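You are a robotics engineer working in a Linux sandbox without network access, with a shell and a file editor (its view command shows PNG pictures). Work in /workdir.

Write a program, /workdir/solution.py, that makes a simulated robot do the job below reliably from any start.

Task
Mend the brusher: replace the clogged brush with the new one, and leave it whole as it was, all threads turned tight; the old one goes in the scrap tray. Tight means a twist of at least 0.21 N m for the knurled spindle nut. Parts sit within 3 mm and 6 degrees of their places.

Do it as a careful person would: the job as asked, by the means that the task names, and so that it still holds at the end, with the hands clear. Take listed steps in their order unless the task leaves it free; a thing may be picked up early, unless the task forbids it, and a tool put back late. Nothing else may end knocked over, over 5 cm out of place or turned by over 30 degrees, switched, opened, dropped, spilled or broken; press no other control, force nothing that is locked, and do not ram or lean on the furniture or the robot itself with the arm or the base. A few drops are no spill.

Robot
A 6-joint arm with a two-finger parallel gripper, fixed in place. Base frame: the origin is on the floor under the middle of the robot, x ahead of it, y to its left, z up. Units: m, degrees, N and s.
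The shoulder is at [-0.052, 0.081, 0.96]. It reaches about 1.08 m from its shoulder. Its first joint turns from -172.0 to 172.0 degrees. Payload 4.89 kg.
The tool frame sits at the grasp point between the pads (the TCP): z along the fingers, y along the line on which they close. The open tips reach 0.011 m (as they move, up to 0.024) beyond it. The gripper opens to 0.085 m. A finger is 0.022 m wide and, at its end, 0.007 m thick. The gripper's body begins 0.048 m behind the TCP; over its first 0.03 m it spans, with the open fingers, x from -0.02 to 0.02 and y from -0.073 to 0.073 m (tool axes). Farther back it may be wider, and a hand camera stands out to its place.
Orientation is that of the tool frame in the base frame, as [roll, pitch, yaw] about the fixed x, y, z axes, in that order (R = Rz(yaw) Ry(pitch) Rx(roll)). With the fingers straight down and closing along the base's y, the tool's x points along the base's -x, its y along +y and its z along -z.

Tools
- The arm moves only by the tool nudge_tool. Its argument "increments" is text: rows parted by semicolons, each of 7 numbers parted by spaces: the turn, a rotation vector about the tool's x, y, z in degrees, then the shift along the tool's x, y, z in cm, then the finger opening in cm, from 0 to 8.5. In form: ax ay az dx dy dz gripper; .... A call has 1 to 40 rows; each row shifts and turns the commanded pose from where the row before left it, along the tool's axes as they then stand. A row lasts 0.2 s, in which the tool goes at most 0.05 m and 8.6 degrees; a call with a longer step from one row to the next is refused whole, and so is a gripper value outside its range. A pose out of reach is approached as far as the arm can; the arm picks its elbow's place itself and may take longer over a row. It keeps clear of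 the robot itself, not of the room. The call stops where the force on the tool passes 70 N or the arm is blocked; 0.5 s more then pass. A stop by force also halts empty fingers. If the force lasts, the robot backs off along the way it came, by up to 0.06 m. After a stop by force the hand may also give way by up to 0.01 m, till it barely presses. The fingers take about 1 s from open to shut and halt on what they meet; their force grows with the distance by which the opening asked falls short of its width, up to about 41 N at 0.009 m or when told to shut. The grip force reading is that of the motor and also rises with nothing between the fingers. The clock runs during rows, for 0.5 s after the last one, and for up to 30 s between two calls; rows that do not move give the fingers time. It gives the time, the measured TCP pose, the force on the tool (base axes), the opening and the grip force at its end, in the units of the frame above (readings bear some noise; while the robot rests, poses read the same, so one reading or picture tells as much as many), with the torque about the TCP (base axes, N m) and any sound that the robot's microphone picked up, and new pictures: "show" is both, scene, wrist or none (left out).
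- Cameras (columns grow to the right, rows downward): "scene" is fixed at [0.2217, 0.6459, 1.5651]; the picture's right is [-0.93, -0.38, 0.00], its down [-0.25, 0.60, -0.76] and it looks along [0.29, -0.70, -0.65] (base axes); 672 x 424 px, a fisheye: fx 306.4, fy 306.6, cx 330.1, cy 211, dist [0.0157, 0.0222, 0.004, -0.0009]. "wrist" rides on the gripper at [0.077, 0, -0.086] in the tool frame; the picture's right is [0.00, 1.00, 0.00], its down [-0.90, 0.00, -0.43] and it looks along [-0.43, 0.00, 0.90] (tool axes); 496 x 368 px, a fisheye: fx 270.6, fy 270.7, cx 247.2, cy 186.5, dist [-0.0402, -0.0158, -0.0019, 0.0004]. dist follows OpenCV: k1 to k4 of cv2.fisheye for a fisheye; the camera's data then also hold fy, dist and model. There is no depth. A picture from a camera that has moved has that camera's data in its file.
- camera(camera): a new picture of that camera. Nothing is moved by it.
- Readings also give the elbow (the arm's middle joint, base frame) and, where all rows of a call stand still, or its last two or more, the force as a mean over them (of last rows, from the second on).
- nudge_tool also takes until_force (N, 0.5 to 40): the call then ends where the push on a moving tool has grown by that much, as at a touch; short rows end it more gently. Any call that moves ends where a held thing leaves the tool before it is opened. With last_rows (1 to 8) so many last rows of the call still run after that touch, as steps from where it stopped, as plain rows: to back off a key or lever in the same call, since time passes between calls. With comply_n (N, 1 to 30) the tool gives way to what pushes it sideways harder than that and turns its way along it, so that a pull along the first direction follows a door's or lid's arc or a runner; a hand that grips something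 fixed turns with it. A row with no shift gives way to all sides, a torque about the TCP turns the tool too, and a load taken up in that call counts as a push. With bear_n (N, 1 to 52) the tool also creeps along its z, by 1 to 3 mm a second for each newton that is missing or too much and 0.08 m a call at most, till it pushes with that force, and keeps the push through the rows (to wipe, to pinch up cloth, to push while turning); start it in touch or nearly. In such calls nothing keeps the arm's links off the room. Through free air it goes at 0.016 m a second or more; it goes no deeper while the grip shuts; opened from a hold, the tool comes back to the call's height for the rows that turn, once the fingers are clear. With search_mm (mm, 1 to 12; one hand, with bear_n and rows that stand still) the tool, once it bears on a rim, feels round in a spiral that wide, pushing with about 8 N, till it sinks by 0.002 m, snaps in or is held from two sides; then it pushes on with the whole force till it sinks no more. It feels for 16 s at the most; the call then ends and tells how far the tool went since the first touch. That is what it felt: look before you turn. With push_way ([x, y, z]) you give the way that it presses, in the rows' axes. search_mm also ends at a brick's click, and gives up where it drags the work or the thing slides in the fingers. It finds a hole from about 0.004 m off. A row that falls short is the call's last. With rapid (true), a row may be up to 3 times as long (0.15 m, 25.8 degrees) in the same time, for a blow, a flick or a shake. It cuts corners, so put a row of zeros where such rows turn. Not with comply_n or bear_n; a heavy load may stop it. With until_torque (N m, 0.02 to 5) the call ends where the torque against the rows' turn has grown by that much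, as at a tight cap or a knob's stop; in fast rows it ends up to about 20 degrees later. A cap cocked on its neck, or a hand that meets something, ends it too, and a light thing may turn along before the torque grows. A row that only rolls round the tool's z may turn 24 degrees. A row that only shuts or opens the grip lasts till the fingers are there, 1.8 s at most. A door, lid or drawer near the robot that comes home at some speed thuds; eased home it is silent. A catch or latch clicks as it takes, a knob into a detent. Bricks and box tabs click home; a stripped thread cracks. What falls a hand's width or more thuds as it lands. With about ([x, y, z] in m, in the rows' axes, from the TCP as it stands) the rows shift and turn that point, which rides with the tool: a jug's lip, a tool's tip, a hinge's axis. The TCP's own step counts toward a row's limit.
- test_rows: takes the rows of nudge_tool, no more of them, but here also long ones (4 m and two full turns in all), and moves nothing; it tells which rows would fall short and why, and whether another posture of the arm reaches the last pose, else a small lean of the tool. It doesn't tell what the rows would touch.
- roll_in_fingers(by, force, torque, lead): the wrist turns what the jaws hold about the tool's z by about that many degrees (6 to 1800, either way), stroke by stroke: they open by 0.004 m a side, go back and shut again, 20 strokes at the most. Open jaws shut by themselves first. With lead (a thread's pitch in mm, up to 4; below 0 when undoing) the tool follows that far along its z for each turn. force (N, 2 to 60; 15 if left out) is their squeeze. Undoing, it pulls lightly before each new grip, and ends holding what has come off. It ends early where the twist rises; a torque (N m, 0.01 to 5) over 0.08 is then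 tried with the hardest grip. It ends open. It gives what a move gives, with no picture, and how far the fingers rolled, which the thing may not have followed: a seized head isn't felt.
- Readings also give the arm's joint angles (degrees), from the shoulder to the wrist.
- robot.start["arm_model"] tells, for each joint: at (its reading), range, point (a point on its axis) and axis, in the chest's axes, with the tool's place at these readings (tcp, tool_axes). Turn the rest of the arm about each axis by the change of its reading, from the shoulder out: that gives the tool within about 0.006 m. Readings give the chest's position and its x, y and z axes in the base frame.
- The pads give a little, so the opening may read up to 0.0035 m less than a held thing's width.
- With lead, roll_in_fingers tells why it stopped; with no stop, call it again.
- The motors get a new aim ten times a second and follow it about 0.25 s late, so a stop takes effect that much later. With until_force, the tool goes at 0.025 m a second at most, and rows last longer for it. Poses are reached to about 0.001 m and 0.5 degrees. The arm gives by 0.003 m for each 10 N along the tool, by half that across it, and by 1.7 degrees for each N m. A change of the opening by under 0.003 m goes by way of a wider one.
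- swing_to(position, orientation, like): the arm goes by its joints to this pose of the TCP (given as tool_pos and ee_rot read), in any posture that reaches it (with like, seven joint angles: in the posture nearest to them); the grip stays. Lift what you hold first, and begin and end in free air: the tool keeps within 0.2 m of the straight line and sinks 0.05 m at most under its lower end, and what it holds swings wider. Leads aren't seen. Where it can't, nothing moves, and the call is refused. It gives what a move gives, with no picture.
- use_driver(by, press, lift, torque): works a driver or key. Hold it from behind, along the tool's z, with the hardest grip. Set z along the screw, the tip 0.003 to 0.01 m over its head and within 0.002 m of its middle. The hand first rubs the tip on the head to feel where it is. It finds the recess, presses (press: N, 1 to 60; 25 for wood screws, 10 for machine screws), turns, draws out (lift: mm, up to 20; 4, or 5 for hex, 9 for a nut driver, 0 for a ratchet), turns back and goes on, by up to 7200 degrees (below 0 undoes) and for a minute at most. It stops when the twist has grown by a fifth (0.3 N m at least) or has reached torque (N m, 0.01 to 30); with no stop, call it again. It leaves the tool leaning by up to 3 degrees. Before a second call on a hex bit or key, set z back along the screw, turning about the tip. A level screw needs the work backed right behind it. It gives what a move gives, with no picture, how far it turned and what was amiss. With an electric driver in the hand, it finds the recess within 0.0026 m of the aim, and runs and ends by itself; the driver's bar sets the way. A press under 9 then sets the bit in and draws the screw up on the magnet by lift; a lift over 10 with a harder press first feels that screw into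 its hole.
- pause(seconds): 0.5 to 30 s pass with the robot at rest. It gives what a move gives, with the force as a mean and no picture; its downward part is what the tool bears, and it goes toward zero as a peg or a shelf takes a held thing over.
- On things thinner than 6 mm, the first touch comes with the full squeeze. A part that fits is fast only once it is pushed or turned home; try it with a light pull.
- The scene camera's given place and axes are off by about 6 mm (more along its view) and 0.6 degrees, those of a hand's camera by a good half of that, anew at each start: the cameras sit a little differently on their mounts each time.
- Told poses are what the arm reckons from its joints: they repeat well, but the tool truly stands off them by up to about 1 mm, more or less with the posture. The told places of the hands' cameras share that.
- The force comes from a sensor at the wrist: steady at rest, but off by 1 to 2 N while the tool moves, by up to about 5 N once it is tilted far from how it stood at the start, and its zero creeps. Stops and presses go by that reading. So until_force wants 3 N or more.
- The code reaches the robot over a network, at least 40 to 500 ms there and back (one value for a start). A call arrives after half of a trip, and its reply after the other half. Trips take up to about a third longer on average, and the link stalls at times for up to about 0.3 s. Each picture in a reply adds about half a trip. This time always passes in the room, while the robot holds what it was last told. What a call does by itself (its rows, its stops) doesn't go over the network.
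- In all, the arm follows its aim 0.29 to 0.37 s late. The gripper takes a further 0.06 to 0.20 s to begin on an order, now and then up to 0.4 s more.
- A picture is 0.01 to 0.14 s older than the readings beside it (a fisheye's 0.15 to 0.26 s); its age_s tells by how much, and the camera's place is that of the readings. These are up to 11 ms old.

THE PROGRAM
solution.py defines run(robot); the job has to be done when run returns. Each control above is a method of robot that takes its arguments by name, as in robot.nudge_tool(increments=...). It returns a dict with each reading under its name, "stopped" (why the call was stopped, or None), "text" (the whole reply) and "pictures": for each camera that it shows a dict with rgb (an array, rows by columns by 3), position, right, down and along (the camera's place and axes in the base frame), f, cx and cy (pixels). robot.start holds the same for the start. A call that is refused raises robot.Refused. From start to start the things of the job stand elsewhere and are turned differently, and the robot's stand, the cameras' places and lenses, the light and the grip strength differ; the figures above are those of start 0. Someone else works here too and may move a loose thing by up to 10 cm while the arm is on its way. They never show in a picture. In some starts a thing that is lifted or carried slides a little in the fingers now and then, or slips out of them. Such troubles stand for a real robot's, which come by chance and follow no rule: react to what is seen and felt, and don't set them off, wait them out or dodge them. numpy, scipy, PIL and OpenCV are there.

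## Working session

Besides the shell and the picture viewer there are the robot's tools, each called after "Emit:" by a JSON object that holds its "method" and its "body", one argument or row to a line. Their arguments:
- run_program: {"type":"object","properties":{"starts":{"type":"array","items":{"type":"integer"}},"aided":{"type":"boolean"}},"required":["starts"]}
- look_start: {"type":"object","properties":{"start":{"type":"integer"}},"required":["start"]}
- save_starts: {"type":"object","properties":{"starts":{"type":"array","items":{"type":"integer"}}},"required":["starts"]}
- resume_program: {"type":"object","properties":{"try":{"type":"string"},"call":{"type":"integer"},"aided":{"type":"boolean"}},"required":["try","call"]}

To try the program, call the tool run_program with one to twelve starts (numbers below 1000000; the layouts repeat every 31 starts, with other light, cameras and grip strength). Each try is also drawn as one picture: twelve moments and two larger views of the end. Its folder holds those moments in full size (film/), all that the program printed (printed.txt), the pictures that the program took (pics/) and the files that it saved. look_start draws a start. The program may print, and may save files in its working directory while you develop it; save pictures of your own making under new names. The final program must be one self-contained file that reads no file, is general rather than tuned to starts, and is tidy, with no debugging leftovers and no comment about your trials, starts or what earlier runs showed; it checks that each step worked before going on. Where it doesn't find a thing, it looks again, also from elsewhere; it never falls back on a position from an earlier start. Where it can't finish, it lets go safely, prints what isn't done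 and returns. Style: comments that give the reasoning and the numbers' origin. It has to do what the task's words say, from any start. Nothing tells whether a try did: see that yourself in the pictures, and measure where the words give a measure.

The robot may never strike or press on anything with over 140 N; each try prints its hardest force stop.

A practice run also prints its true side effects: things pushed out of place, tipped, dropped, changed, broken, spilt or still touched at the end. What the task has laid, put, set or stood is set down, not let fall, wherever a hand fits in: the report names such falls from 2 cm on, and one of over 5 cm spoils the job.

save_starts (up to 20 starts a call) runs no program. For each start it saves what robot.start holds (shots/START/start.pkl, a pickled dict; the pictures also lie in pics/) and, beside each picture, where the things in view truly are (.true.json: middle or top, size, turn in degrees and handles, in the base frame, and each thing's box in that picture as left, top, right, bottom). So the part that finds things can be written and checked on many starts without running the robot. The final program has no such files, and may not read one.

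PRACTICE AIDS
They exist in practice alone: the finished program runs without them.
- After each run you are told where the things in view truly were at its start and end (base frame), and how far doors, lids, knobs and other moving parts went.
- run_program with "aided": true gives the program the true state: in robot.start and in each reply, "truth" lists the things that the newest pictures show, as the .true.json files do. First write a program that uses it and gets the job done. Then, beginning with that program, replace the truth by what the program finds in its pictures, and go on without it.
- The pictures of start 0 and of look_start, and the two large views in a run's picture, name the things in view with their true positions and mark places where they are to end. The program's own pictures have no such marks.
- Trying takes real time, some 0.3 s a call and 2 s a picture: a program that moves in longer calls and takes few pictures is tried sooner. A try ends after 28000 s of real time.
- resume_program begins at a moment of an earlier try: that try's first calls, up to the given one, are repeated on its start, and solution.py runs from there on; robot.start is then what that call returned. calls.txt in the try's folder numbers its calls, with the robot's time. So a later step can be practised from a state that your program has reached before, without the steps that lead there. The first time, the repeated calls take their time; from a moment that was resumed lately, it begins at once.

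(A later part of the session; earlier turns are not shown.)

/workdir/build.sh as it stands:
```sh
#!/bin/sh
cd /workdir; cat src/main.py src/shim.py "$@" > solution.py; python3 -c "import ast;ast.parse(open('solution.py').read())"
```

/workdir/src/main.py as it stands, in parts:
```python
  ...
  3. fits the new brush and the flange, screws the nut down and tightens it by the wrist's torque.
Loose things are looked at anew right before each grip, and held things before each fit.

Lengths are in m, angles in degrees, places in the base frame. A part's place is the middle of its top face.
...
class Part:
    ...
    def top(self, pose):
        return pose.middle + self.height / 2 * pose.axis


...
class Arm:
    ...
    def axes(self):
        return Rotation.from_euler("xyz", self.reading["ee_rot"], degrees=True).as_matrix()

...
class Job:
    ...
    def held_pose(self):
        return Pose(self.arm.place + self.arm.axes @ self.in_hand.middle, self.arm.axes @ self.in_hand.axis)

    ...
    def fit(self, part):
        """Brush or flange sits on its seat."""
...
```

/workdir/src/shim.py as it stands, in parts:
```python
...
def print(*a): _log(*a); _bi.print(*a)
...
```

```bash
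cd /workdir && sed -n 880,1358p src/main.py
```

```text
                self.fallen.discard(part)
            return Pose(at_height(middle, self.floor_under(middle) + part.height / 2), level)
        return Pose(middle, axis)

    def locate(self, part):
        """Look where a part is now, and return its pose."""
        last = self.seen[part].middle if part in self.seen else None
        if part not in self.fallen and self.on_spindle(part):
            if colour_fit(self.look_down(self.spindle), part, part.top(self.seen[part])) > 0.5:
                return self.seen[part]
        elif part not in self.fallen:
            for place in self.lookouts(last):
                pose = self.spot_upright(self.look_down(place), part, place, 0.3)
                if pose:
                    self.seen[part] = pose
                    return pose
        self.fallen.add(part)
        # If the whole tour gives nothing sure, the grip puts the best doubtful find to the test, twice at most.
        best, found = 0.5 if len(self.missed) < 2 else 1.0, None
        for place in self.lookouts(last):
            trust, pose = self.spot_fallen(part, place)
            if trust > best:
                best, found = trust, pose
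            if best > 1:
                break
        if found is None:
            raise GaveUp(f"the {part.name} was not found")
        self.seen[part] = self.settle(part, found)
        return self.seen[part]

    def find_tray(self):
        for place in self.lookouts(self.tray and self.tray.middle):
            tray = find_tray(self.look_down(place), at_height(place, self.bench), 0.35)
            if tray is not None:
                self.tray = tray
                return tray
        raise GaveUp("the scrap tray was not found")

    def free_spot(self, part):
        """Bare bench near the brusher, on the robot's side, with room for the part and the open fingers."""
        for ahead, left in ((-0.11, 0.0), (-0.11, -0.15), (-0.11, 0.15)):
            middle = self.near_spindle(ahead, left)
            grid, room = bare_bench(self.look_down(middle), middle, 0.25)
            for other, pose in self.seen.items():    # flange and pale bristles pass for bench
                if other is not part:
                    room = np.minimum(room, apart(grid, pose.middle) - other.radius)
            distance = apart(grid, self.spindle)
            usable = (room > part.radius + 0.025) & (distance > 0.12) & (self.from_spindle(grid)[0] < 0)
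            if usable.any():
                merit = np.where(usable, np.minimum(room, part.radius + 0.06) - 0.3 * distance, -np.inf)
                return grid[np.unravel_index(merit.argmax(), merit.shape)]
        raise GaveUp(f"no free place for the {part.name}")

    # ---- choosing how to hold a part

    def postures(self, place, heading, tilts):
        """Headings in steps of 15 degrees from `heading`, as far as the last joint goes, each with every tilt."""
        outward = self.arm.outward(place)
        turns = (heading - outward + np.arange(0.0, 360.0, 15.0) + 180) % 360 - 180
        return [grid.ravel() for grid in np.meshgrid(outward + turns[abs(turns) < 162], tilts)]

    def rate(self, part, width, places, headings, tilts):
        """The cost of each posture for handling a part: infinite if it is out of reach or the hand would touch
        something; else least where the hand has 0.015 of room, is upright and points outward."""
        arm, axes, gap = self.arm, tool_axes(headings, tilts), min(width + PLAY, OPEN)
        housings, reached = arm.wrist(places, axes)
        reached &= arm.wrist(places + (self.spindle[2] + TRAVEL - places[:, 2:]) * UP, axes)[1]
        outline = np.vstack([fingertips(gap), hand_outline(gap)])
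        points = np.hstack([places[:, None] + outline @ axes.transpose(0, 2, 1), housings])
        girth = np.r_[np.zeros(4), np.full(len(outline) - 4, 0.003), 0.07, 0.06, 0.06]
        height, (ahead, left) = points[..., 2] - self.bench, self.from_spindle(points)
        posts = [(self.spindle, radius, NUT_OVER_BENCH - depth)    # spindle, its collar, and the body with the lock pin
                 for radius, depth in ((0.006, 0.0), (0.021, 0.051), (0.056, 0.06))]
        for other, (middle, axis) in self.seen.items():
            if other is not part:
                posts += [(middle + along * axis, radius, middle[2] + along * axis[2] + extent - self.bench)
                          for radius, along, extent in zip(other.radii, other.offsets, other.extents(axis))]
        gaps = [np.maximum(apart(points, middle) - radius, height - top) for middle, radius, top in posts]
        gaps.append(height + (girth == 0))                          # the bench, which the fingertips may graze
        gaps.append(0.5 + left)                                     # the wall at the bench's end
        if self.tray is not None:
            gaps.append(np.maximum(abs(self.tray.beyond_rim(points)), height - TRAY_HEIGHT))
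        room = (np.min(gaps, 0) - girth).min(1)
        # A fingertip on the foot plate or the cable does no harm, and the leaning leaflet's place is known only
        # roughly: these cost, but don't forbid.
        plate = (PLATE_HALF + 0.006 - np.maximum(abs(ahead), abs(left))) * (height < PLATE_HEIGHT + 0.001)
        cable = (0.018 - np.hypot(ahead - 0.072, left)) * (height < 0.035)
        leaflet = (ahead + girth - 0.11 - height / 2.2) / 3
        cost = (20 * ramp(room, 0.015, 0.0) ** 2 + 3000 * np.max([plate, cable, leaflet], (0, 2)).clip(0)
                + 0.3 * abs(tilts) + 0.02 * abs(headings - arm.outward(places)))
        return np.where(reached & (room > 0), cost, np.inf)

    def grips(self, part, tilts):
        """The ways to take a part as it lies, as (cost, grip), the best first.

        A grip goes across the first cylinder. A fallen part can also be taken across its widest one, or by its
        faces if it stands on its edge.
        """
        middle, axis = self.seen[part]
        facing = np.degrees(np.arctan2(axis[1], axis[0])) if abs(axis[2]) < 1 else self.arm.outward(middle)
        headings, tilts = self.postures(middle, facing, tilts)
        axes = tool_axes(headings, tilts)
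        askew, widest, found = abs(axes[..., 1] @ axis), part.radii.argmax(), []
        holds = [(2 * part.rim, part.offsets[0], (askew < 0.22) & (widest == 0 or axis[2] > 0.8), 0)]
        if part in self.fallen:
            holds += [(2 * part.radius, part.offsets[widest], (askew < 0.22) & (widest > 0), 15),
                      (part.height, 0.0, askew > 0.98, 0)]
        for width, offset, fits, dislike in holds:
            centre = middle + offset * axis
            places = centre - (tip_length(width) - BITE) * axes[..., 2]
            # The fingertips stay 0.0015 above the bristles and above whatever the part rests on.
            floors = [(axis, centre @ axis - part.lengths[0] / 2)] if widest > 0 and width == 2 * part.rim else []
            for normal, level in floors + [(UP, middle[2] - part.below(axis))]:
                lowest = places @ normal + (fingertips(width) @ (normal @ axes).T).min(0)
                places = places + (level + 0.0015 - lowest).clip(0)[:, None] * normal
            costs = self.rate(part, width, places, headings, tilts) + 100 * np.minimum(askew, 1 - askew) + dislike
            for failed in self.missed:    # a quarter of this cost is left at 30 degrees from it
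                costs += 40 * (axes[..., 1] @ failed[:, 1] * (axes[..., 2] @ failed[:, 2])) ** 10
            found += [(costs[i], Grip(places[i], headings[i], tilts[i], width)) for i in np.nonzero(fits & (costs < np.inf))[0]]
        return sorted(found, key=lambda rated: rated[0])

    @staticmethod
    def gripped(part, pose, place, axes):
        """A part's pose in the tool frame once the fingers have shut: they centre it and set it square."""
        middle, axis = axes.T @ (pose.middle - place), axes.T @ pose.axis
        return Pose(middle * [1, 0, 1], unit(axis * ([0, 1, 0] if abs(axis[1]) > 0.7 else [1, 0, 1])))

    def landing(self, part, in_hand, width, heading, spot):
        """The best posture for setting a held part down at `spot`, as (cost, grip).

        Best is upright, then a lean from which it rights itself. Failing that it stands on its edge, with its top
        to the robot: from there one more turn of the slanting hand sets it upright. Last comes upside down.
        """
        headings, tilts = self.postures(spot, self.arm.outward(spot), TILTS)
        axes = tool_axes(headings, tilts)
        axis, reach = axes @ in_hand.axis, axes @ in_hand.middle
        drop = np.maximum(part.below(axis) - reach[:, 2], -(fingertips(width) @ axes[:, 2].T).min(0))
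        places = spot - reach * [1, 1, 0] + drop[:, None] * UP
        angle = np.minimum(lean(axis), lean(-axis)) if part.either_way else lean(axis)
        costs = self.rate(part, width, places, headings, tilts) + 0.03 * abs(headings - heading) + np.select(
            [angle <= part.rights, abs(angle - 90) < 6, angle > 150],
            [angle, 140 + 30 * (axis @ way(self.arm.outward(spot))), 420 - angle], 400)
        best = costs.argmin()
        return costs[best], Grip(places[best], headings[best], tilts[best], width)

    def choose_grip(self, part, spot):
        """The grip that is best for taking a part and setting it down at `spot`, the two together."""
        least, best, tried = np.inf, None, set()
        for cost, grip in self.grips(part, [0.0] if self.on_spindle(part) else TILTS):
            in_hand = self.gripped(part, self.seen[part], grip.place, tool_axes(grip.heading, grip.tilt))
            attitude = tuple((25 * in_hand.axis).round())
            if cost < least and attitude not in tried:
                tried.add(attitude)
                cost += self.landing(part, in_hand, grip.width, grip.heading, spot)[0]
                if cost < least:
                    least, best = cost, grip
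        if best is None:
            self.fallen.add(part)
            raise Mishap(f"the hand can't get at the {part.name}")
        return best

    # ---- handling

    def held_pose(self):
        return Pose(self.arm.place + self.arm.axes @ self.in_hand.middle, self.arm.axes @ self.in_hand.axis)

    def check_held(self):
        if self.held and not self.arm.holds(self.width):
            raise Mishap(f"the {self.held.name} slipped out")

    def take(self, part, grip):
        """Shut the fingers on a part. A loose one gets a last look from close by, as it may just have been moved."""
        arm, pose, place = self.arm, self.seen[part], grip.place
        above = max(0.035, part.below(pose.axis) + 0.02) * UP
        self.go_over(place, grip.heading, grip.tilt)
        self.width = grip.width
        arm.fingers(grip.width + PLAY)
        if self.on_spindle(part):
            if part is NUT:
                arm.turn_to(self.outward - SWING)
        elif part in self.fallen:    # it may lie where there is little room
            if arm.feel((place + above)[2], 6.0, 0.004):
                self.missed.append(arm.axes)
                raise Mishap(f"the way to the {part.name} is blocked")
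            arm.move(place + above, grip.heading, grip.tilt)
            score, now = find_pose([arm.look()], part, pose.middle, [pose.axis], tries=100)
            if score < 0.1 or apart(now.middle, pose.middle) > 0.008:
                raise Mishap(f"the {part.name} is no longer where it was")
        else:
            arm.move(place + above, grip.heading, grip.tilt, speed=0.1)
            now = self.spot_upright(arm.look(), part, pose.middle, 0.012)
            if now is None:
                raise Mishap(f"the {part.name} is no longer where it was")
            place, pose = place + now.middle - pose.middle, now
        arm.move(place + above - 0.012 * UP)
        # A fingertip may land on the foot plate: that leaves enough of any part but the flange to grip.
        if not arm.feel(place[2], 5.0, 0.003) or arm.place[2] < place[2] + (0.004 if part is FLANGE else 0.008):
            arm.fingers(grip.width - SQUEEZE)
        if not arm.holds(grip.width):
            self.missed.append(arm.axes)
            self.fallen.add(part)
            raise Mishap(f"the fingers missed the {part.name}")
        self.held, self.in_hand, self.missed = part, self.gripped(part, pose, arm.place, arm.axes), []
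        if self.on_spindle(part) and part is NUT:
            self.unscrew()

    def lift(self):
        """Raise the held part to the travelling height. Along the spindle that goes by feel."""
        arm, part = self.arm, self.held
        middle, axis = self.held_pose()
        left = self.spindle[2] + 0.01 - middle[2] + part.below(axis)
        if apart(middle, self.spindle) < 0.01 and left > 0 and arm.feel(arm.aim[2] + left, 20.0, 0.004):
            self.release()
            raise Mishap(f"the {part.name} sticks on the spindle")
        self.rise()
        self.check_held()

    def release(self):
        self.seen[self.held], self.held = self.held_pose(), None
        self.withdraw()

    def withdraw(self):
        """Open the fingers just enough to be free, rise, and only then open them wide."""
        self.arm.fingers(self.width + PLAY)
        self.rise()
        self.arm.fingers(OPEN)

    def set_down(self, spot):
        """Lower the held part onto the surface at `spot` until it bears, and let go."""
        arm, part = self.arm, self.held
        cost, (place, heading, tilt, _) = self.landing(part, self.in_hand, self.width, arm.heading, spot)
        if cost == np.inf:
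            raise Mishap(f"no room to set the {part.name} down")
        self.go_over(place, heading, tilt)
        arm.move(place + (TRAY_HEIGHT + 0.012) * UP, heading, tilt, speed=0.1)
        self.check_held()
        # A part that has slid in the fingers bears early, by 0.012 at most.
        if not arm.feel(place[2] - 0.008) or arm.place[2] > place[2] + 0.012:
            raise Mishap(f"the {part.name} didn't come down where it should")
        self.check_held()
        upright = lean(self.held_pose().axis) < 15
        self.release()
        (self.fallen.discard if upright else self.fallen.add)(part)

    # ---- the thread

    def pulls_free(self):
        """Pull the held nut with 10 N. On the thread it stays where it is."""
        start = self.arm.place[2]
        self.arm.feel(start + 0.007, 10.0, 0.0015)
        return self.arm.place[2] > start + 0.003

    def note_nut(self, rise):
        self.seen[NUT] = NUT.upright(self.spindle + np.clip(rise, 0.0, THREAD) * UP)

    def stroke(self, angle, **options):
        """Turn the nut clockwise, following its pitch. Returns whether its twist cut the stroke short."""
        arm, start = self.arm, self.arm.heading
        stopped = arm.roll(angle, angle / 360 * PITCH, **options)
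        self.note_nut(NUT.top(self.seen[NUT])[2] - self.spindle[2] + (arm.heading - start) / 360 * PITCH)
        if stopped and "torque" not in stopped:
            raise Mishap(stopped)
        return bool(stopped)

    def fresh_grip(self, heading):
        """Let go of the threaded nut, wind the wrist back and grip again, square and on the spindle's axis.
        Returns the wrist's torque reading without a load."""
        arm, pose = self.arm, self.seen[NUT]
        arm.fingers(self.width + 0.012)
        arm.turn_to(heading)
        arm.move(pose.middle + (NUT.offsets[0] + tip_length(self.width) - BITE) * UP, heading, 0)
        unloaded = arm.reading["ft_torque"][2]
        arm.fingers(self.width - SQUEEZE)
        self.in_hand = self.gripped(NUT, pose, arm.place, arm.axes)
        self.check_held()
        return unloaded

    def unscrew(self):
        for _ in range(12):    # the thread is 5 to 6 turns long, which makes 7 strokes
            self.stroke(-2 * SWING)
            if self.pulls_free():
                return
            self.fresh_grip(self.outward - SWING)
        self.release()
        raise GaveUp("the nut doesn't come off")

    def tighten(self):
        """Turn the seated nut on in small steps. Returns whether it is tight.

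        Only the twist that stays at rest counts: in motion friction adds half as much again. It grows by 0.018 N m
        a degree until the pads slip on the knurl. Slipping, they bear anything from -0.2 to 0.45 N m, in a pattern
        that repeats every 45 degrees: so the turn ends on a high reading. The job asks for 0.21, the sensor is good
        to 0.015; the aim is 0.3, or 0.26 if the grip doesn't give more.
        """
        arm, twists = self.arm, []
        unloaded = self.fresh_grip(self.outward + SWING)
        for count in range(45):
            self.stroke(3.0)
            arm.wait(0.5)
            twists.append(arm.reading["ft_torque"][2] - unloaded)
            if twists[-1] > (0.3 if count < 24 else 0.26) and sum(twist > 0.26 for twist in twists) > 1:
                print("TWISTS", np.round(twists, 2))
                return True
            if count > 10 and max(twists) < 0.06:    # it still runs free
                break
        return False

    # ---- putting together

    def put_on_spindle(self, part, heading):
        """Take a part that stands ready and start it on the spindle. Returns the TCP's height at the tip."""
        arm = self.arm
        self.take(part, self.grips(part, [0.0])[0][1])
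        # The fingers shift it as they shut. That is measured while its height is sure: later it may slide down.
        view = arm.look()
        matches = match_rings(view, part, part.top(self.held_pose()), 0.006)
        top = centre_on_edges(view, part, matches[0][1]) if matches else None
        if top is not None:
            print("INHAND", part.name, np.round(1000 * arm.axes.T @ (top - part.top(self.held_pose())), 1))
            self.in_hand = self.gripped(part, part.upright(top), arm.place, arm.axes)
        self.lift()
        self.go_over(self.spindle, heading)
        place = self.spindle + part.height / 2 * UP - tool_axes(heading) @ self.in_hand.middle
        for over in (0.016, 0.012):    # the second move makes up for what the first one missed
            arm.move(place + over * UP, heading, 0)
        self.check_held()
        if arm.feel(place[2] - 0.005, 5.0):
            arm.seek_hole()
        self.check_held()
        return place[2]

    def is_seated(self, part):
        """Press on the part with the fingertips, one each side of the spindle, and so feel its height."""
        arm, gap = self.arm, 0.019
        seated = self.spindle + (tip_length(gap) - part.seat) * UP
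        self.seen[part] = part.upright(self.spindle - part.seat * UP)
        self.go_over(self.spindle, self.outward)
        arm.fingers(gap)
        arm.move(at_height(seated, self.spindle[2] + tip_length(gap) + 0.015))
        touched = arm.feel(seated[2] - 0.01, 10.0)
        off = arm.place[2] - seated[2]
        print("SEAT", part.name, round(1000 * off, 1))
        self.withdraw()
        if not touched or abs(off) > 0.0025:
            self.fallen.add(part)
            raise Mishap(f"the {part.name} is not on its seat")
        return True

    # ---- the steps: each looks how things stand, and returns True or does one more thing toward its aim

    def look_over(self, part):
        """Take nothing apart before the new brush and the tray are found."""
        self.locate(part)
        self.find_tray()
        return True

    def lay_ready(self, part):
        """The part stands upright on the bench, where the upright hand can take it."""
        pose = self.locate(part)
        if (part not in self.fallen and not self.on_spindle(part) and self.floor_under(pose.middle) == self.bench
                and any(cost < 30 for cost, _ in self.grips(part, [0.0]))):
            return True
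        spot = self.free_spot(part)
        self.take(part, self.choose_grip(part, spot))
        self.lift()
        self.set_down(spot)
        return False

    def scrap(self, part):
        """The part lies in the tray. If it fell in, it is taken up and laid down, provided that it can be had."""
        tray, pose = self.find_tray(), self.locate(part)
        inside = tray.beyond_rim(pose.middle) < 0.008 - part.radius and self.over_floor(part, pose) < 0.005
        if inside and (self.scrapped or len(self.missed) > 1 or not self.grips(part, TILTS)):
            self.scrapped = True
            return True
        self.scrapped = False
        self.take(part, self.choose_grip(part, tray.floor))
        self.lift()
        self.set_down(self.find_tray().floor)
        self.scrapped = True
        return False

    def fit(self, part):
        """Brush or flange sits on its seat."""
        if not self.lay_ready(part):
            return False
        arm = self.arm
        at_tip = self.put_on_spindle(part, self.outward)
        arm.feel(at_tip - part.height - part.seat - 0.01, 15.0)    # a close bore rubs with over 5 N
        self.check_held()
        if arm.place[2] > at_tip - 0.012:
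            raise Mishap(f"the {part.name} doesn't go on the spindle")
        self.release()
        return self.is_seated(part)

    def screw_on(self, part):
        """The nut is down on the flange, and tight."""
        if not self.lay_ready(part):
            return False
        arm, heading = self.arm, self.outward + SWING
        at_tip = self.put_on_spindle(part, heading)
        arm.feel(at_tip - 0.012)
        self.note_nut(THREAD)
        if not self.stroke(2 * SWING, bear_n=8, until_torque=0.15):    # the thread takes only under a push
            arm.ease()
        self.check_held()
        if self.pulls_free():
            raise Mishap("the nut doesn't take the thread")
        for _ in range(14):
            self.fresh_grip(heading)
            if self.stroke(2 * SWING, step=24.0 if NUT.top(self.seen[NUT])[2] > self.spindle[2] + 0.002 else 10.0,
                           until_torque=0.15) and self.tighten():
                self.release()
                return self.is_seated(part)
        self.release()
        raise GaveUp("the nut doesn't get tight")

    # ---- the whole

    def clear_hand(self):
        """After a mishap: note what was lost, set down what is still held, and get clear."""
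        arm, part = self.arm, self.held
        arm.wait(2.0)    # what fell comes to rest
        if part and arm.holds(self.width):
            self.lift()
            self.set_down(self.free_spot(part))
        elif part:
            self.fallen.add(part)
            self.release()
        else:
            self.withdraw()

    def keep_trying(self, step, part):
        troubled, self.missed = False, []
        for _ in range(16):    # righting a fallen part takes up to four rounds
            try:
                if troubled:
                    self.clear_hand()
                troubled = False
                if step(part):
                    return
            except Mishap as mishap:
                print(f"Trying again: {mishap}.")
                troubled = True
        raise GaveUp(f"too many mishaps with the {part.name}")

    def let_go(self):
        """End with an empty hand: if there is no free place, the part is set on whatever lies under it."""
        try:
            self.clear_hand()
        except (Mishap, GaveUp):
            if self.held:
                self.arm.feel(self.bench)
                self.release()


def run(robot):
    job = Job(robot)
    steps = [("find the new brush and the tray", job.look_over, NEW_BRUSH),
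             ("take the nut off", job.lay_ready, NUT),
             ("take the flange off", job.lay_ready, FLANGE),
             ("lay the clogged brush in the tray", job.scrap, OLD_BRUSH),
             ("fit the new brush", job.fit, NEW_BRUSH),
             ("fit the flange", job.fit, FLANGE),
             ("screw the nut on tight", job.screw_on, NUT),
             ("see that the clogged brush is still in the tray", job.scrap, OLD_BRUSH)]
    try:
        job.find_spindle()
        while steps:
            job.keep_trying(*steps[0][1:])
            del steps[0]
        print("Done: the new brush is fitted, the nut is tight and the clogged brush is in the tray.")
    except (Mishap, GaveUp, robot.Refused) as reason:
        print(f"Stopped: {reason}. Not done: {'; '.join(step[0] for step in steps)}.")
        if job.spindle is not None:
            try:
                job.let_go()
            except (Mishap, robot.Refused) as trouble:
                print(f"The hand could not get clear: {trouble}.")
```

```bash
cd /workdir && cp src/main.py src/main_v4.py && python3 - <<'EOF'
p='src/main.py'
s=open(p).read()
def rep(a,b):
    global s
    assert s.count(a)==1,(a,s.count(a))
    s=s.replace(a,b)
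rep('''            print("INHAND", part.name, np.round(1000 * arm.axes.T @ (top - part.top(self.held_pose())), 1))
''','')
rep('''        print("SEAT", part.name, round(1000 * off, 1))
''','')
rep('''                print("TWISTS", np.round(twists, 2))
''','''                print(f"The nut bears a twist of {twists[-1]:.2f} N m.")
''')
rep('''Loose things are looked at anew right before each grip, and held things before each fit.
''','''Loose things are looked at anew right before each grip, and each fitted part's height is checked by touch.
A part that slips out is searched for, taken as it lies and set upright before its step is tried again.
''')
open(p,'w').write(s)
EOF
grep -n "print(" src/main.py; cat src/shim.py; ./build.sh && echo built
```

```text
759:                print(f"Looking again: {mishap}.")
1182:                print(f"The nut bears a twist of {twists[-1]:.2f} N m.")
1321:                print(f"Trying again: {mishap}.")
1350:        print("Done: the new brush is fitted, the nut is tight and the clogged brush is in the tray.")
1352:        print(f"Stopped: {reason}. Not done: {'; '.join(step[0] for step in steps)}.")
1357:                print(f"The hand could not get clear: {trouble}.")


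# ======================= practice shim (not part of the final program)
import traceback as _tb, pickle as _pk
import builtins as _bi
_F = open('log.txt', 'w')
def _log(*a): _bi.print(*a, file=_F, flush=True)
def print(*a): _log(*a); _bi.print(*a)
_NAMES = {'knurled spindle nut': 'nut', 'clamp flange': 'fl', 'clogged brush': 'old', 'new brush': 'new', 'scrap tray': 'tray'}
class _Robot:
    def __init__(s, r): s.r = r; s.start = r.start; s.Refused = r.Refused; s.n = 0; s.t = 0; s.last = r.start; s.truth = {}
    def __getattr__(s, name):
        f = getattr(s.r, name)
        def g(**k):
            s.n += 1
            out = f(**k)
            if 'tool_pos' in out: s.last = out
            r = s.last
            if name == 'camera':
                ch = []
                for t in out.get('truth', []):
                    if t['name'] in _NAMES and 'centre' in t:
                        v = (t.get('centre') or t.get('top'), t.get('yaw'), t.get('tilt'))
                        if s.truth.get(t['name']) != v: ch.append(f"{_NAMES[t['name']]} {v[0]} y{v[1]} t{v[2]}")
                        s.truth[t['name']] = v
                _log(f"  #{s.n} pic", '; '.join(ch))
            else:
                o = {a: b for a, b in k.items() if a != 'increments'}
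                snd = [l for l in out['text'].split('\n') if 'sound' in l or 'heard' in l or 'micro' in l]
                _log(f"  #{s.n} t={r['clock']} n={k.get('increments', '').count(';') + 1} {o or ''} p={r['tool_pos']} e={r['ee_rot']} F={r['force']} T={r['ft_torque']} g={r['finger_gap']}/{r['finger_force']} j6={r['joint angles'][-1]}", (out['stopped'] or '')[:110], snd or '')
            return out
        return g
def _short(x):
    if isinstance(x, Part): return x.name
    if isinstance(x, Tray): return f'tray{np.round(x.middle, 4)}'
    if isinstance(x, np.ndarray): return str(np.round(x, 4))
    if isinstance(x, (float, np.floating)): return f'{x:.4f}'
    if isinstance(x, tuple): return '(' + ','.join(map(_short, x)) + ')'
    if isinstance(x, (View, list, Job)): return ''
    return str(x)
def _trace(owner, name, pre=False):
    f = getattr(owner, name) if not isinstance(owner, dict) else owner[name]
    def g(*a, **k):
        if pre: _log('>>', name, *map(_short, a))
        out = f(*a, **k)
        if not pre: _log('<<', name, *map(_short, a), '->', _short(out))
        if name == 'solve_spindle': _log('   spindle', np.round(a[0].spindle, 4), 'mount', np.round(a[0].arm.mount[:3] * 1000, 1), np.round(np.degrees(a[0].arm.mount[3:]), 2))
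        return out
    if isinstance(owner, dict): owner[name] = g
    else: setattr(owner, name, g)
for _n in ('find_brusher', 'find_part', 'find_tray'): _trace(globals(), _n)
for _n in ('solve_spindle', 'choose_grip', 'free_spot', 'pulls_free', 'spot_fallen', 'locate'): _trace(Job, _n)
for _n in ('lay_ready', 'scrap', 'fit', 'screw_on', 'tighten', 'take', 'set_down', 'clear_hand', 'put_on_spindle', 'is_seated', 'look_round', 'spot_fallen'):
    _trace(Job, _n, True)
_fp = find_pose
def find_pose(views, part, middle, *a, **k):
    out = _fp(views, part, middle, *a, **k)
    if out[0] > (0.3 if part is FLANGE else 0.1) or a or not k: _log('   pose', len(views), part.name, f'{out[0]:.2f}', np.round(out[1].middle, 4), np.round(out[1].axis, 2), f'{lean(out[1].axis):.0f}')
    return out
_run = run
def run(robot):
    r = _Robot(robot)
    try: _run(r); print('END clock', r.last['clock'], 'calls', r.n)
    except Exception: print('CRASH', _tb.format_exc())
built
```

Emit:
{"method": "run_program", "body": {
  "starts": [26,27,28,29,30,101,102,103,104,105,106,107],
  "aided": true
}}

```text
start 26: the program ran to its end; ended at 674 s after 335 calls; force stops 0; side effects: none; picture: runs/031_start26/film.png
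truly, at the start (base frame, m): new brush middle [0.821, 0.227, 0.752], turned 173.0 degrees; clamp flange middle [0.741, 0.387, 0.861], turned -45.0 degrees; knurled spindle nut middle [0.741, 0.387, 0.874], turned -45.0 degrees; clogged brush middle [0.741, 0.387, 0.844], turned -45.0 degrees; scrap tray top [0.588, 0.467, 0.744], turned -63.0 degrees; blue plug middle [0.317, 0.6, 0.747], turned -45.0 degrees; yellow plug middle [0.373, 0.656, 0.747], turned -45.0 degrees; green plug middle [0.317, 0.656, 0.747], turned -45.0 degrees; red plug middle [0.373, 0.713, 0.747], turned -45.0 degrees; scrap tray middle [0.588, 0.467, 0.755], turned -63.0 degrees
truly, at the end (base frame, m): new brush middle [0.741, 0.388, 0.844], turned -175.0 degrees; clamp flange middle [0.741, 0.388, 0.861], turned -54.0 degrees; knurled spindle nut middle [0.741, 0.387, 0.874], turned -102.0 degrees; clogged brush middle [0.589, 0.465, 0.756], turned -45.0 degrees; scrap tray top [0.588, 0.467, 0.744], turned -63.0 degrees; scrap tray middle [0.588, 0.467, 0.755], turned -63.0 degrees; yellow plug middle [0.373, 0.656, 0.747], turned -45.0 degrees; blue plug middle [0.317, 0.6, 0.747], turned -45.0 degrees; red plug middle [0.373, 0.713, 0.747], turned -45.0 degrees; green plug middle [0.317, 0.656, 0.747], turned -45.0 degrees; leaflet middle [0.976, 0.629, 0.873], turned -57.0 degrees
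Trying again: stopped in row 18: the held thing left the tool; the commanded pose is now the measured one.
Trying again: stopped in row 1: the held thing left the tool; the commanded pose is now the measured one.
The nut bears a twist of 0.33 N m.
Done: the new brush is fitted, the nut is tight and the clogged brush is in the tray.
END clock 673.2 calls 335

start 27: the program ran to its end; ended at 585 s after 293 calls; force stops 0; side effects: none; picture: runs/031_start27/film.png
truly, at the start (base frame, m): new brush middle [0.787, 0.271, 0.752], turned 110.0 degrees; clamp flange middle [0.706, 0.423, 0.861], turned -45.0 degrees; knurled spindle nut middle [0.706, 0.423, 0.874], turned -45.0 degrees; clogged brush middle [0.706, 0.423, 0.844], turned -45.0 degrees; scrap tray top [0.64, 0.559, 0.744], turned -47.0 degrees
truly, at the end (base frame, m): new brush middle [0.706, 0.423, 0.844], turned 122.0 degrees; clamp flange middle [0.706, 0.423, 0.861], turned 85.0 degrees; knurled spindle nut middle [0.706, 0.423, 0.874], turned -129.0 degrees; clogged brush middle [0.638, 0.56, 0.756], turned -35.0 degrees; scrap tray top [0.64, 0.559, 0.744], turned -47.0 degrees; scrap tray middle [0.64, 0.559, 0.755], turned -47.0 degrees; leaflet middle [0.848, 0.65, 0.873], turned -35.0 degrees; yellow plug middle [0.338, 0.692, 0.747], turned -45.0 degrees; red plug middle [0.338, 0.748, 0.747], turned -45.0 degrees; blue plug middle [0.281, 0.635, 0.747], turned -45.0 degrees; green plug middle [0.281, 0.692, 0.747], turned -45.0 degrees
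Trying again: stopped in row 8: the held thing left the tool; the commanded pose is now the measured one.
The nut bears a twist of 0.37 N m.
Done: the new brush is fitted, the nut is tight and the clogged brush is in the tray.
END clock 584.8 calls 293

start 28: the program ran to its end; ended at 614 s after 329 calls; force stops 0; side effects: none; picture: runs/031_start28/film.png
truly, at the start (base frame, m): new brush middle [0.829, 0.444, 0.752], turned 29.0 degrees; clamp flange middle [0.706, 0.423, 0.861], turned -45.0 degrees; knurled spindle nut middle [0.706, 0.423, 0.874], turned -45.0 degrees; clogged brush middle [0.706, 0.423, 0.844], turned -45.0 degrees; scrap tray top [0.543, 0.612, 0.744], turned -37.0 degrees
truly, at the end (base frame, m): new brush middle [0.706, 0.423, 0.844], turned 31.0 degrees; clamp flange middle [0.706, 0.423, 0.861], turned -51.0 degrees; knurled spindle nut middle [0.706, 0.423, 0.874], turned -129.0 degrees; clogged brush middle [0.542, 0.612, 0.756], turned -27.0 degrees; scrap tray top [0.543, 0.612, 0.744], turned -37.0 degrees; scrap tray middle [0.543, 0.612, 0.755], turned -37.0 degrees; yellow plug middle [0.338, 0.692, 0.747], turned -45.0 degrees; red plug middle [0.338, 0.748, 0.747], turned -45.0 degrees; blue plug middle [0.281, 0.635, 0.747], turned -45.0 degrees; green plug middle [0.281, 0.692, 0.747], turned -45.0 degrees; leaflet middle [0.905, 0.678, 0.873], turned -60.0 degrees
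Trying again: stopped in row 9: the held thing left the tool; the commanded pose is now the measured one.
The nut bears a twist of 0.41 N m.
Done: the new brush is fitted, the nut is tight and the clogged brush is in the tray.
END clock 614.2 calls 329

start 29: the program ran to its end; ended at 651 s after 307 calls; force stops 0; side effects: none; picture: runs/031_start29/film.png
truly, at the start (base frame, m): new brush middle [0.927, 0.255, 0.752], turned 85.0 degrees; clamp flange middle [0.741, 0.388, 0.861], turned -45.0 degrees; knurled spindle nut middle [0.741, 0.388, 0.874], turned -45.0 degrees; clogged brush middle [0.741, 0.388, 0.844], turned -45.0 degrees; scrap tray top [0.566, 0.544, 0.744], turned -67.0 degrees
truly, at the end (base frame, m): new brush middle [0.741, 0.388, 0.844], turned 97.0 degrees; clamp flange middle [0.741, 0.388, 0.861], turned -47.0 degrees; knurled spindle nut middle [0.741, 0.388, 0.874], turned -102.0 degrees; clogged brush middle [0.565, 0.541, 0.756], turned -33.0 degrees; scrap tray top [0.566, 0.544, 0.744], turned -67.0 degrees; scrap tray middle [0.566, 0.544, 0.755], turned -67.0 degrees; yellow plug middle [0.373, 0.657, 0.747], turned -45.0 degrees; blue plug middle [0.316, 0.6, 0.747], turned -45.0 degrees; red plug middle [0.373, 0.713, 0.747], turned -45.0 degrees; green plug middle [0.316, 0.656, 0.747], turned -45.0 degrees; leaflet middle [0.979, 0.489, 0.873], turned -46.0 degrees
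Trying again: the new brush is no longer where it was.
The nut bears a twist of 0.33 N m.
Done: the new brush is fitted, the nut is tight and the clogged brush is in the tray.
END clock 650.0 calls 307

start 30: the program ran to its end; ended at 580 s after 288 calls; force stops 0; side effects: none; picture: runs/031_start30/film.png
truly, at the start (base frame, m): new brush middle [0.836, 0.198, 0.752], turned 23.0 degrees; clamp flange middle [0.706, 0.352, 0.861], turned -45.0 degrees; knurled spindle nut middle [0.706, 0.352, 0.874], turned -45.0 degrees; clogged brush middle [0.706, 0.352, 0.844], turned -45.0 degrees; scrap tray top [0.543, 0.46, 0.744], turned -85.0 degrees; blue plug middle [0.281, 0.565, 0.747], turned -45.0 degrees; green plug middle [0.281, 0.621, 0.747], turned -45.0 degrees; yellow plug middle [0.338, 0.621, 0.747], turned -45.0 degrees; scrap tray middle [0.543, 0.46, 0.755], turned -85.0 degrees; red plug middle [0.338, 0.678, 0.747], turned -45.0 degrees
truly, at the end (base frame, m): new brush middle [0.706, 0.353, 0.844], turned 36.0 degrees; clamp flange middle [0.706, 0.353, 0.861], turned -32.0 degrees; knurled spindle nut middle [0.706, 0.352, 0.874], turned -113.0 degrees; clogged brush middle [0.545, 0.457, 0.756], turned -32.0 degrees; scrap tray top [0.543, 0.46, 0.744], turned -85.0 degrees; scrap tray middle [0.543, 0.46, 0.755], turned -85.0 degrees; yellow plug middle [0.338, 0.621, 0.747], turned -45.0 degrees; blue plug middle [0.281, 0.565, 0.747], turned -45.0 degrees; red plug middle [0.338, 0.678, 0.747], turned -45.0 degrees; green plug middle [0.281, 0.621, 0.747], turned -45.0 degrees; leaflet middle [0.926, 0.524, 0.873], turned -36.0 degrees
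The nut bears a twist of 0.43 N m.
Done: the new brush is fitted, the nut is tight and the clogged brush is in the tray.
END clock 580.0 calls 288

start 101: the program ran to its end; ended at 694 s after 306 calls; force stops 0; side effects: none; picture: runs/031_start101/film.png
truly, at the start (base frame, m): new brush middle [0.673, 0.312, 0.752], turned -21.0 degrees; clamp flange middle [0.6, 0.458, 0.861], turned -45.0 degrees; knurled spindle nut middle [0.6, 0.458, 0.874], turned -45.0 degrees; clogged brush middle [0.6, 0.458, 0.844], turned -45.0 degrees; scrap tray top [0.409, 0.598, 0.744], turned -76.0 degrees; blue plug middle [0.175, 0.671, 0.747], turned -45.0 degrees; yellow plug middle [0.232, 0.727, 0.747], turned -45.0 degrees; green plug middle [0.175, 0.727, 0.747], turned -45.0 degrees; scrap tray middle [0.409, 0.598, 0.755], turned -76.0 degrees; red plug middle [0.232, 0.784, 0.747], turned -45.0 degrees
truly, at the end (base frame, m): new brush middle [-0.443, -0.367, 0.012], turned 133.0 degrees; clamp flange middle [0.442, 0.449, 0.745], turned -36.0 degrees; knurled spindle nut middle [0.51, 0.365, 0.748], turned 94.0 degrees; clogged brush middle [0.413, 0.6, 0.756], turned -25.0 degrees; scrap tray top [0.409, 0.598, 0.744], turned -76.0 degrees; yellow plug middle [0.232, 0.727, 0.747], turned -45.0 degrees; red plug middle [0.232, 0.784, 0.747], turned -45.0 degrees; scrap tray middle [0.409, 0.598, 0.755], turned -76.0 degrees; green plug middle [0.175, 0.727, 0.747], turned -45.0 degrees; blue plug middle [0.175, 0.671, 0.747], turned -45.0 degrees; leaflet middle [0.758, 0.715, 0.873], turned -51.0 degrees; air line chart middle [0.302, 1.164, 0.873], turned -45.0 degrees
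Trying again: stopped in row 11: the held thing left the tool; the commanded pose is now the measured one.
Trying again: stopped in row 9: the held thing left the tool; the commanded pose is now the measured one.
Stopped: the new brush was not found. Not done: fit the new brush; fit the flange; screw the nut on tight; see that the clogged brush is still in the tray.
END clock 693.9 calls 306

start 102: the program ran to its end; ended at 800 s after 381 calls; force stops 0; side effects: bm nut on the floor; picture: runs/031_start102/film.png
truly, at the start (base frame, m): new brush middle [0.85, -0.473, 0.752], turned -126.0 degrees; clamp flange middle [0.898, -0.2, 0.861], turned -90.0 degrees; knurled spindle nut middle [0.898, -0.2, 0.874], turned -90.0 degrees; clogged brush middle [0.898, -0.2, 0.844], turned -90.0 degrees; scrap tray top [0.932, -0.019, 0.744], turned -127.0 degrees
truly, at the end (base frame, m): new brush middle [0.898, -0.201, 0.844], turned -107.0 degrees; clamp flange middle [0.898, -0.2, 0.861], turned -93.0 degrees; knurled spindle nut middle [0.66, -0.042, 0.008], turned -155.0 degrees; clogged brush middle [0.927, -0.02, 0.756], turned -78.0 degrees; scrap tray top [0.932, -0.019, 0.744], turned -127.0 degrees; red plug middle [0.868, 0.29, 0.747], turned -90.0 degrees; yellow plug middle [0.828, 0.25, 0.747], turned -90.0 degrees; green plug middle [0.788, 0.29, 0.747], turned -90.0 degrees; blue plug middle [0.748, 0.25, 0.747], turned -90.0 degrees; scrap tray middle [0.932, -0.019, 0.755], turned -127.0 degrees; air line chart middle [1.187, 0.51, 0.873], turned -90.0 degrees
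Trying again: stopped in row 11: the held thing left the tool; the commanded pose is now the measured one.
Stopped: the spindle nut was not found. Not done: screw the nut on tight; see that the clogged brush is still in the tray.
END clock 800.0 calls 381

start 103: the program ran to its end; ended at 706 s after 408 calls; force stops 0; side effects: none; picture: runs/031_start103/film.png
truly, at the start (base frame, m): new brush middle [0.75, 0.301, 0.752], turned 112.0 degrees; clamp flange middle [0.776, 0.423, 0.861], turned -45.0 degrees; knurled spindle nut middle [0.776, 0.423, 0.874], turned -45.0 degrees; clogged brush middle [0.776, 0.423, 0.844], turned -45.0 degrees; scrap tray top [0.636, 0.513, 0.744], turned -25.0 degrees
truly, at the end (base frame, m): new brush middle [0.776, 0.423, 0.844], turned 122.0 degrees; clamp flange middle [0.776, 0.423, 0.861], turned -159.0 degrees; knurled spindle nut middle [0.755, 0.262, 0.755], turned 40.0 degrees; clogged brush middle [0.637, 0.512, 0.756], turned -35.0 degrees; scrap tray top [0.636, 0.513, 0.744], turned -25.0 degrees; scrap tray middle [0.636, 0.513, 0.755], turned -25.0 degrees; leaflet middle [0.965, 0.621, 0.873], turned -62.0 degrees
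Trying again: the new brush is no longer where it was.
Trying again: stopped in row 10: the held thing left the tool; the commanded pose is now the measured one.
Trying again: the spindle nut is no longer where it was.
Trying again: the spindle nut is no longer where it was.
Trying again: the spindle nut is no longer where it was.
Trying again: the spindle nut is no longer where it was.
Trying again: the spindle nut is no longer where it was.
Trying again: the spindle nut is no longer where it was.
Trying again: the spindle nut is no longer where it was.
Trying again: the spindle nut is no longer where it was.
Trying again: the spindle nut is no longer where it was.
Trying again: the spindle nut is no longer where it was.
Trying again: the spindle nut is no longer where it was.
Trying again: the spindle nut is no longer where it was.
Trying again: the spindle nut is no longer where it was.
Trying again: the spindle nut is no longer where it was.
Stopped: too many mishaps with the spindle nut. Not done: screw the nut on tight; see that the clogged brush is still in the tray.
END clock 705.9 calls 408

start 104: the program ran to its end; ended at 528 s after 278 calls; force stops 0; side effects: none; picture: runs/031_start104/film.png
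truly, at the start (base frame, m): new brush middle [0.836, 0.317, 0.752], turned 123.0 degrees; clamp flange middle [0.706, 0.494, 0.861], turned -45.0 degrees; knurled spindle nut middle [0.706, 0.494, 0.874], turned -45.0 degrees; clogged brush middle [0.706, 0.494, 0.844], turned -45.0 degrees; scrap tray top [0.518, 0.618, 0.744], turned -14.0 degrees; blue plug middle [0.281, 0.706, 0.747], turned -45.0 degrees; green plug middle [0.281, 0.762, 0.747], turned -45.0 degrees
truly, at the end (base frame, m): new brush middle [0.705, 0.494, 0.844], turned 137.0 degrees; clamp flange middle [0.706, 0.493, 0.861], turned -46.0 degrees; knurled spindle nut middle [0.706, 0.494, 0.874], turned -131.0 degrees; clogged brush middle [0.518, 0.619, 0.756], turned -29.0 degrees; scrap tray top [0.518, 0.618, 0.744], turned -14.0 degrees; scrap tray middle [0.518, 0.618, 0.755], turned -14.0 degrees; yellow plug middle [0.338, 0.762, 0.747], turned -45.0 degrees; blue plug middle [0.281, 0.706, 0.747], turned -45.0 degrees; red plug middle [0.338, 0.819, 0.747], turned -45.0 degrees; green plug middle [0.281, 0.762, 0.747], turned -45.0 degrees
The nut bears a twist of 0.34 N m.
Done: the new brush is fitted, the nut is tight and the clogged brush is in the tray.
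END clock 527.7 calls 278

start 105: the program ran to its end; ended at 553 s after 280 calls; force stops 0; side effects: none; picture: runs/031_start105/film.png
truly, at the start (base frame, m): new brush middle [0.757, 0.305, 0.752], turned -101.0 degrees; clamp flange middle [0.706, 0.423, 0.861], turned -45.0 degrees; knurled spindle nut middle [0.706, 0.423, 0.874], turned -45.0 degrees; clogged brush middle [0.706, 0.423, 0.844], turned -45.0 degrees; scrap tray top [0.571, 0.481, 0.744], turned -46.0 degrees
truly, at the end (base frame, m): new brush middle [0.706, 0.423, 0.844], turned -47.0 degrees; clamp flange middle [0.706, 0.423, 0.861], turned -48.0 degrees; knurled spindle nut middle [0.706, 0.423, 0.874], turned -103.0 degrees; clogged brush middle [0.569, 0.479, 0.756], turned -36.0 degrees; scrap tray top [0.571, 0.481, 0.744], turned -46.0 degrees; scrap tray middle [0.571, 0.481, 0.755], turned -46.0 degrees; yellow plug middle [0.338, 0.692, 0.747], turned -45.0 degrees; leaflet middle [0.935, 0.467, 0.873], turned -57.0 degrees; blue plug middle [0.281, 0.635, 0.747], turned -45.0 degrees; red plug middle [0.338, 0.748, 0.747], turned -45.0 degrees; green plug middle [0.281, 0.692, 0.747], turned -45.0 degrees
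The nut bears a twist of 0.46 N m.
Done: the new brush is fitted, the nut is tight and the clogged brush is in the tray.
END clock 552.6 calls 280

start 106: the program ran to its end; ended at 548 s after 273 calls; force stops 0; side effects: none; picture: runs/031_start106/film.png
truly, at the start (base frame, m): new brush middle [0.866, 0.183, 0.752], turned -28.0 degrees; clamp flange middle [0.706, 0.423, 0.861], turned -45.0 degrees; knurled spindle nut middle [0.706, 0.423, 0.874], turned -45.0 degrees; clogged brush middle [0.706, 0.423, 0.844], turned -45.0 degrees; scrap tray top [0.58, 0.568, 0.744], turned -65.0 degrees
truly, at the end (base frame, m): new brush middle [0.705, 0.423, 0.844], turned -10.0 degrees; clamp flange middle [0.705, 0.424, 0.861], turned -48.0 degrees; knurled spindle nut middle [0.706, 0.423, 0.874], turned -122.0 degrees; clogged brush middle [0.578, 0.563, 0.756], turned -32.0 degrees; scrap tray top [0.58, 0.568, 0.744], turned -65.0 degrees; scrap tray middle [0.58, 0.568, 0.755], turned -65.0 degrees; leaflet middle [0.861, 0.671, 0.873], turned -59.0 degrees; yellow plug middle [0.338, 0.692, 0.747], turned -45.0 degrees; red plug middle [0.338, 0.748, 0.747], turned -45.0 degrees; blue plug middle [0.281, 0.635, 0.747], turned -45.0 degrees; green plug middle [0.281, 0.692, 0.747], turned -45.0 degrees
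The nut bears a twist of 0.33 N m.
Done: the new brush is fitted, the nut is tight and the clogged brush is in the tray.
END clock 548.1 calls 273

start 107: the program ran to its end; ended at 581 s after 304 calls; force stops 0; side effects: none; picture: runs/031_start107/film.png
truly, at the start (base frame, m): new brush middle [0.921, 0.241, 0.752], turned 179.0 degrees; clamp flange middle [0.776, 0.352, 0.861], turned -45.0 degrees; knurled spindle nut middle [0.776, 0.352, 0.874], turned -45.0 degrees; clogged brush middle [0.776, 0.352, 0.844], turned -45.0 degrees; scrap tray top [0.588, 0.482, 0.744], turned -38.0 degrees; blue plug middle [0.352, 0.564, 0.747], turned -45.0 degrees; green plug middle [0.352, 0.621, 0.747], turned -45.0 degrees; yellow plug middle [0.409, 0.621, 0.747], turned -45.0 degrees; red plug middle [0.409, 0.678, 0.747], turned -45.0 degrees
truly, at the end (base frame, m): new brush middle [0.777, 0.352, 0.844], turned 172.0 degrees; clamp flange middle [0.776, 0.353, 0.861], turned -47.0 degrees; knurled spindle nut middle [0.776, 0.352, 0.874], turned -114.0 degrees; clogged brush middle [0.589, 0.481, 0.756], turned -30.0 degrees; scrap tray top [0.588, 0.482, 0.744], turned -38.0 degrees; scrap tray middle [0.588, 0.482, 0.755], turned -38.0 degrees; yellow plug middle [0.409, 0.621, 0.747], turned -45.0 degrees; blue plug middle [0.352, 0.564, 0.747], turned -45.0 degrees; red plug middle [0.409, 0.678, 0.747], turned -45.0 degrees; green plug middle [0.352, 0.621, 0.747], turned -45.0 degrees; leaflet middle [0.926, 0.628, 0.873], turned -54.0 degrees
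The nut bears a twist of 0.37 N m.
Done: the new brush is fitted, the nut is tight and the clogged brush is in the tray.
END clock 581.3 calls 304
```

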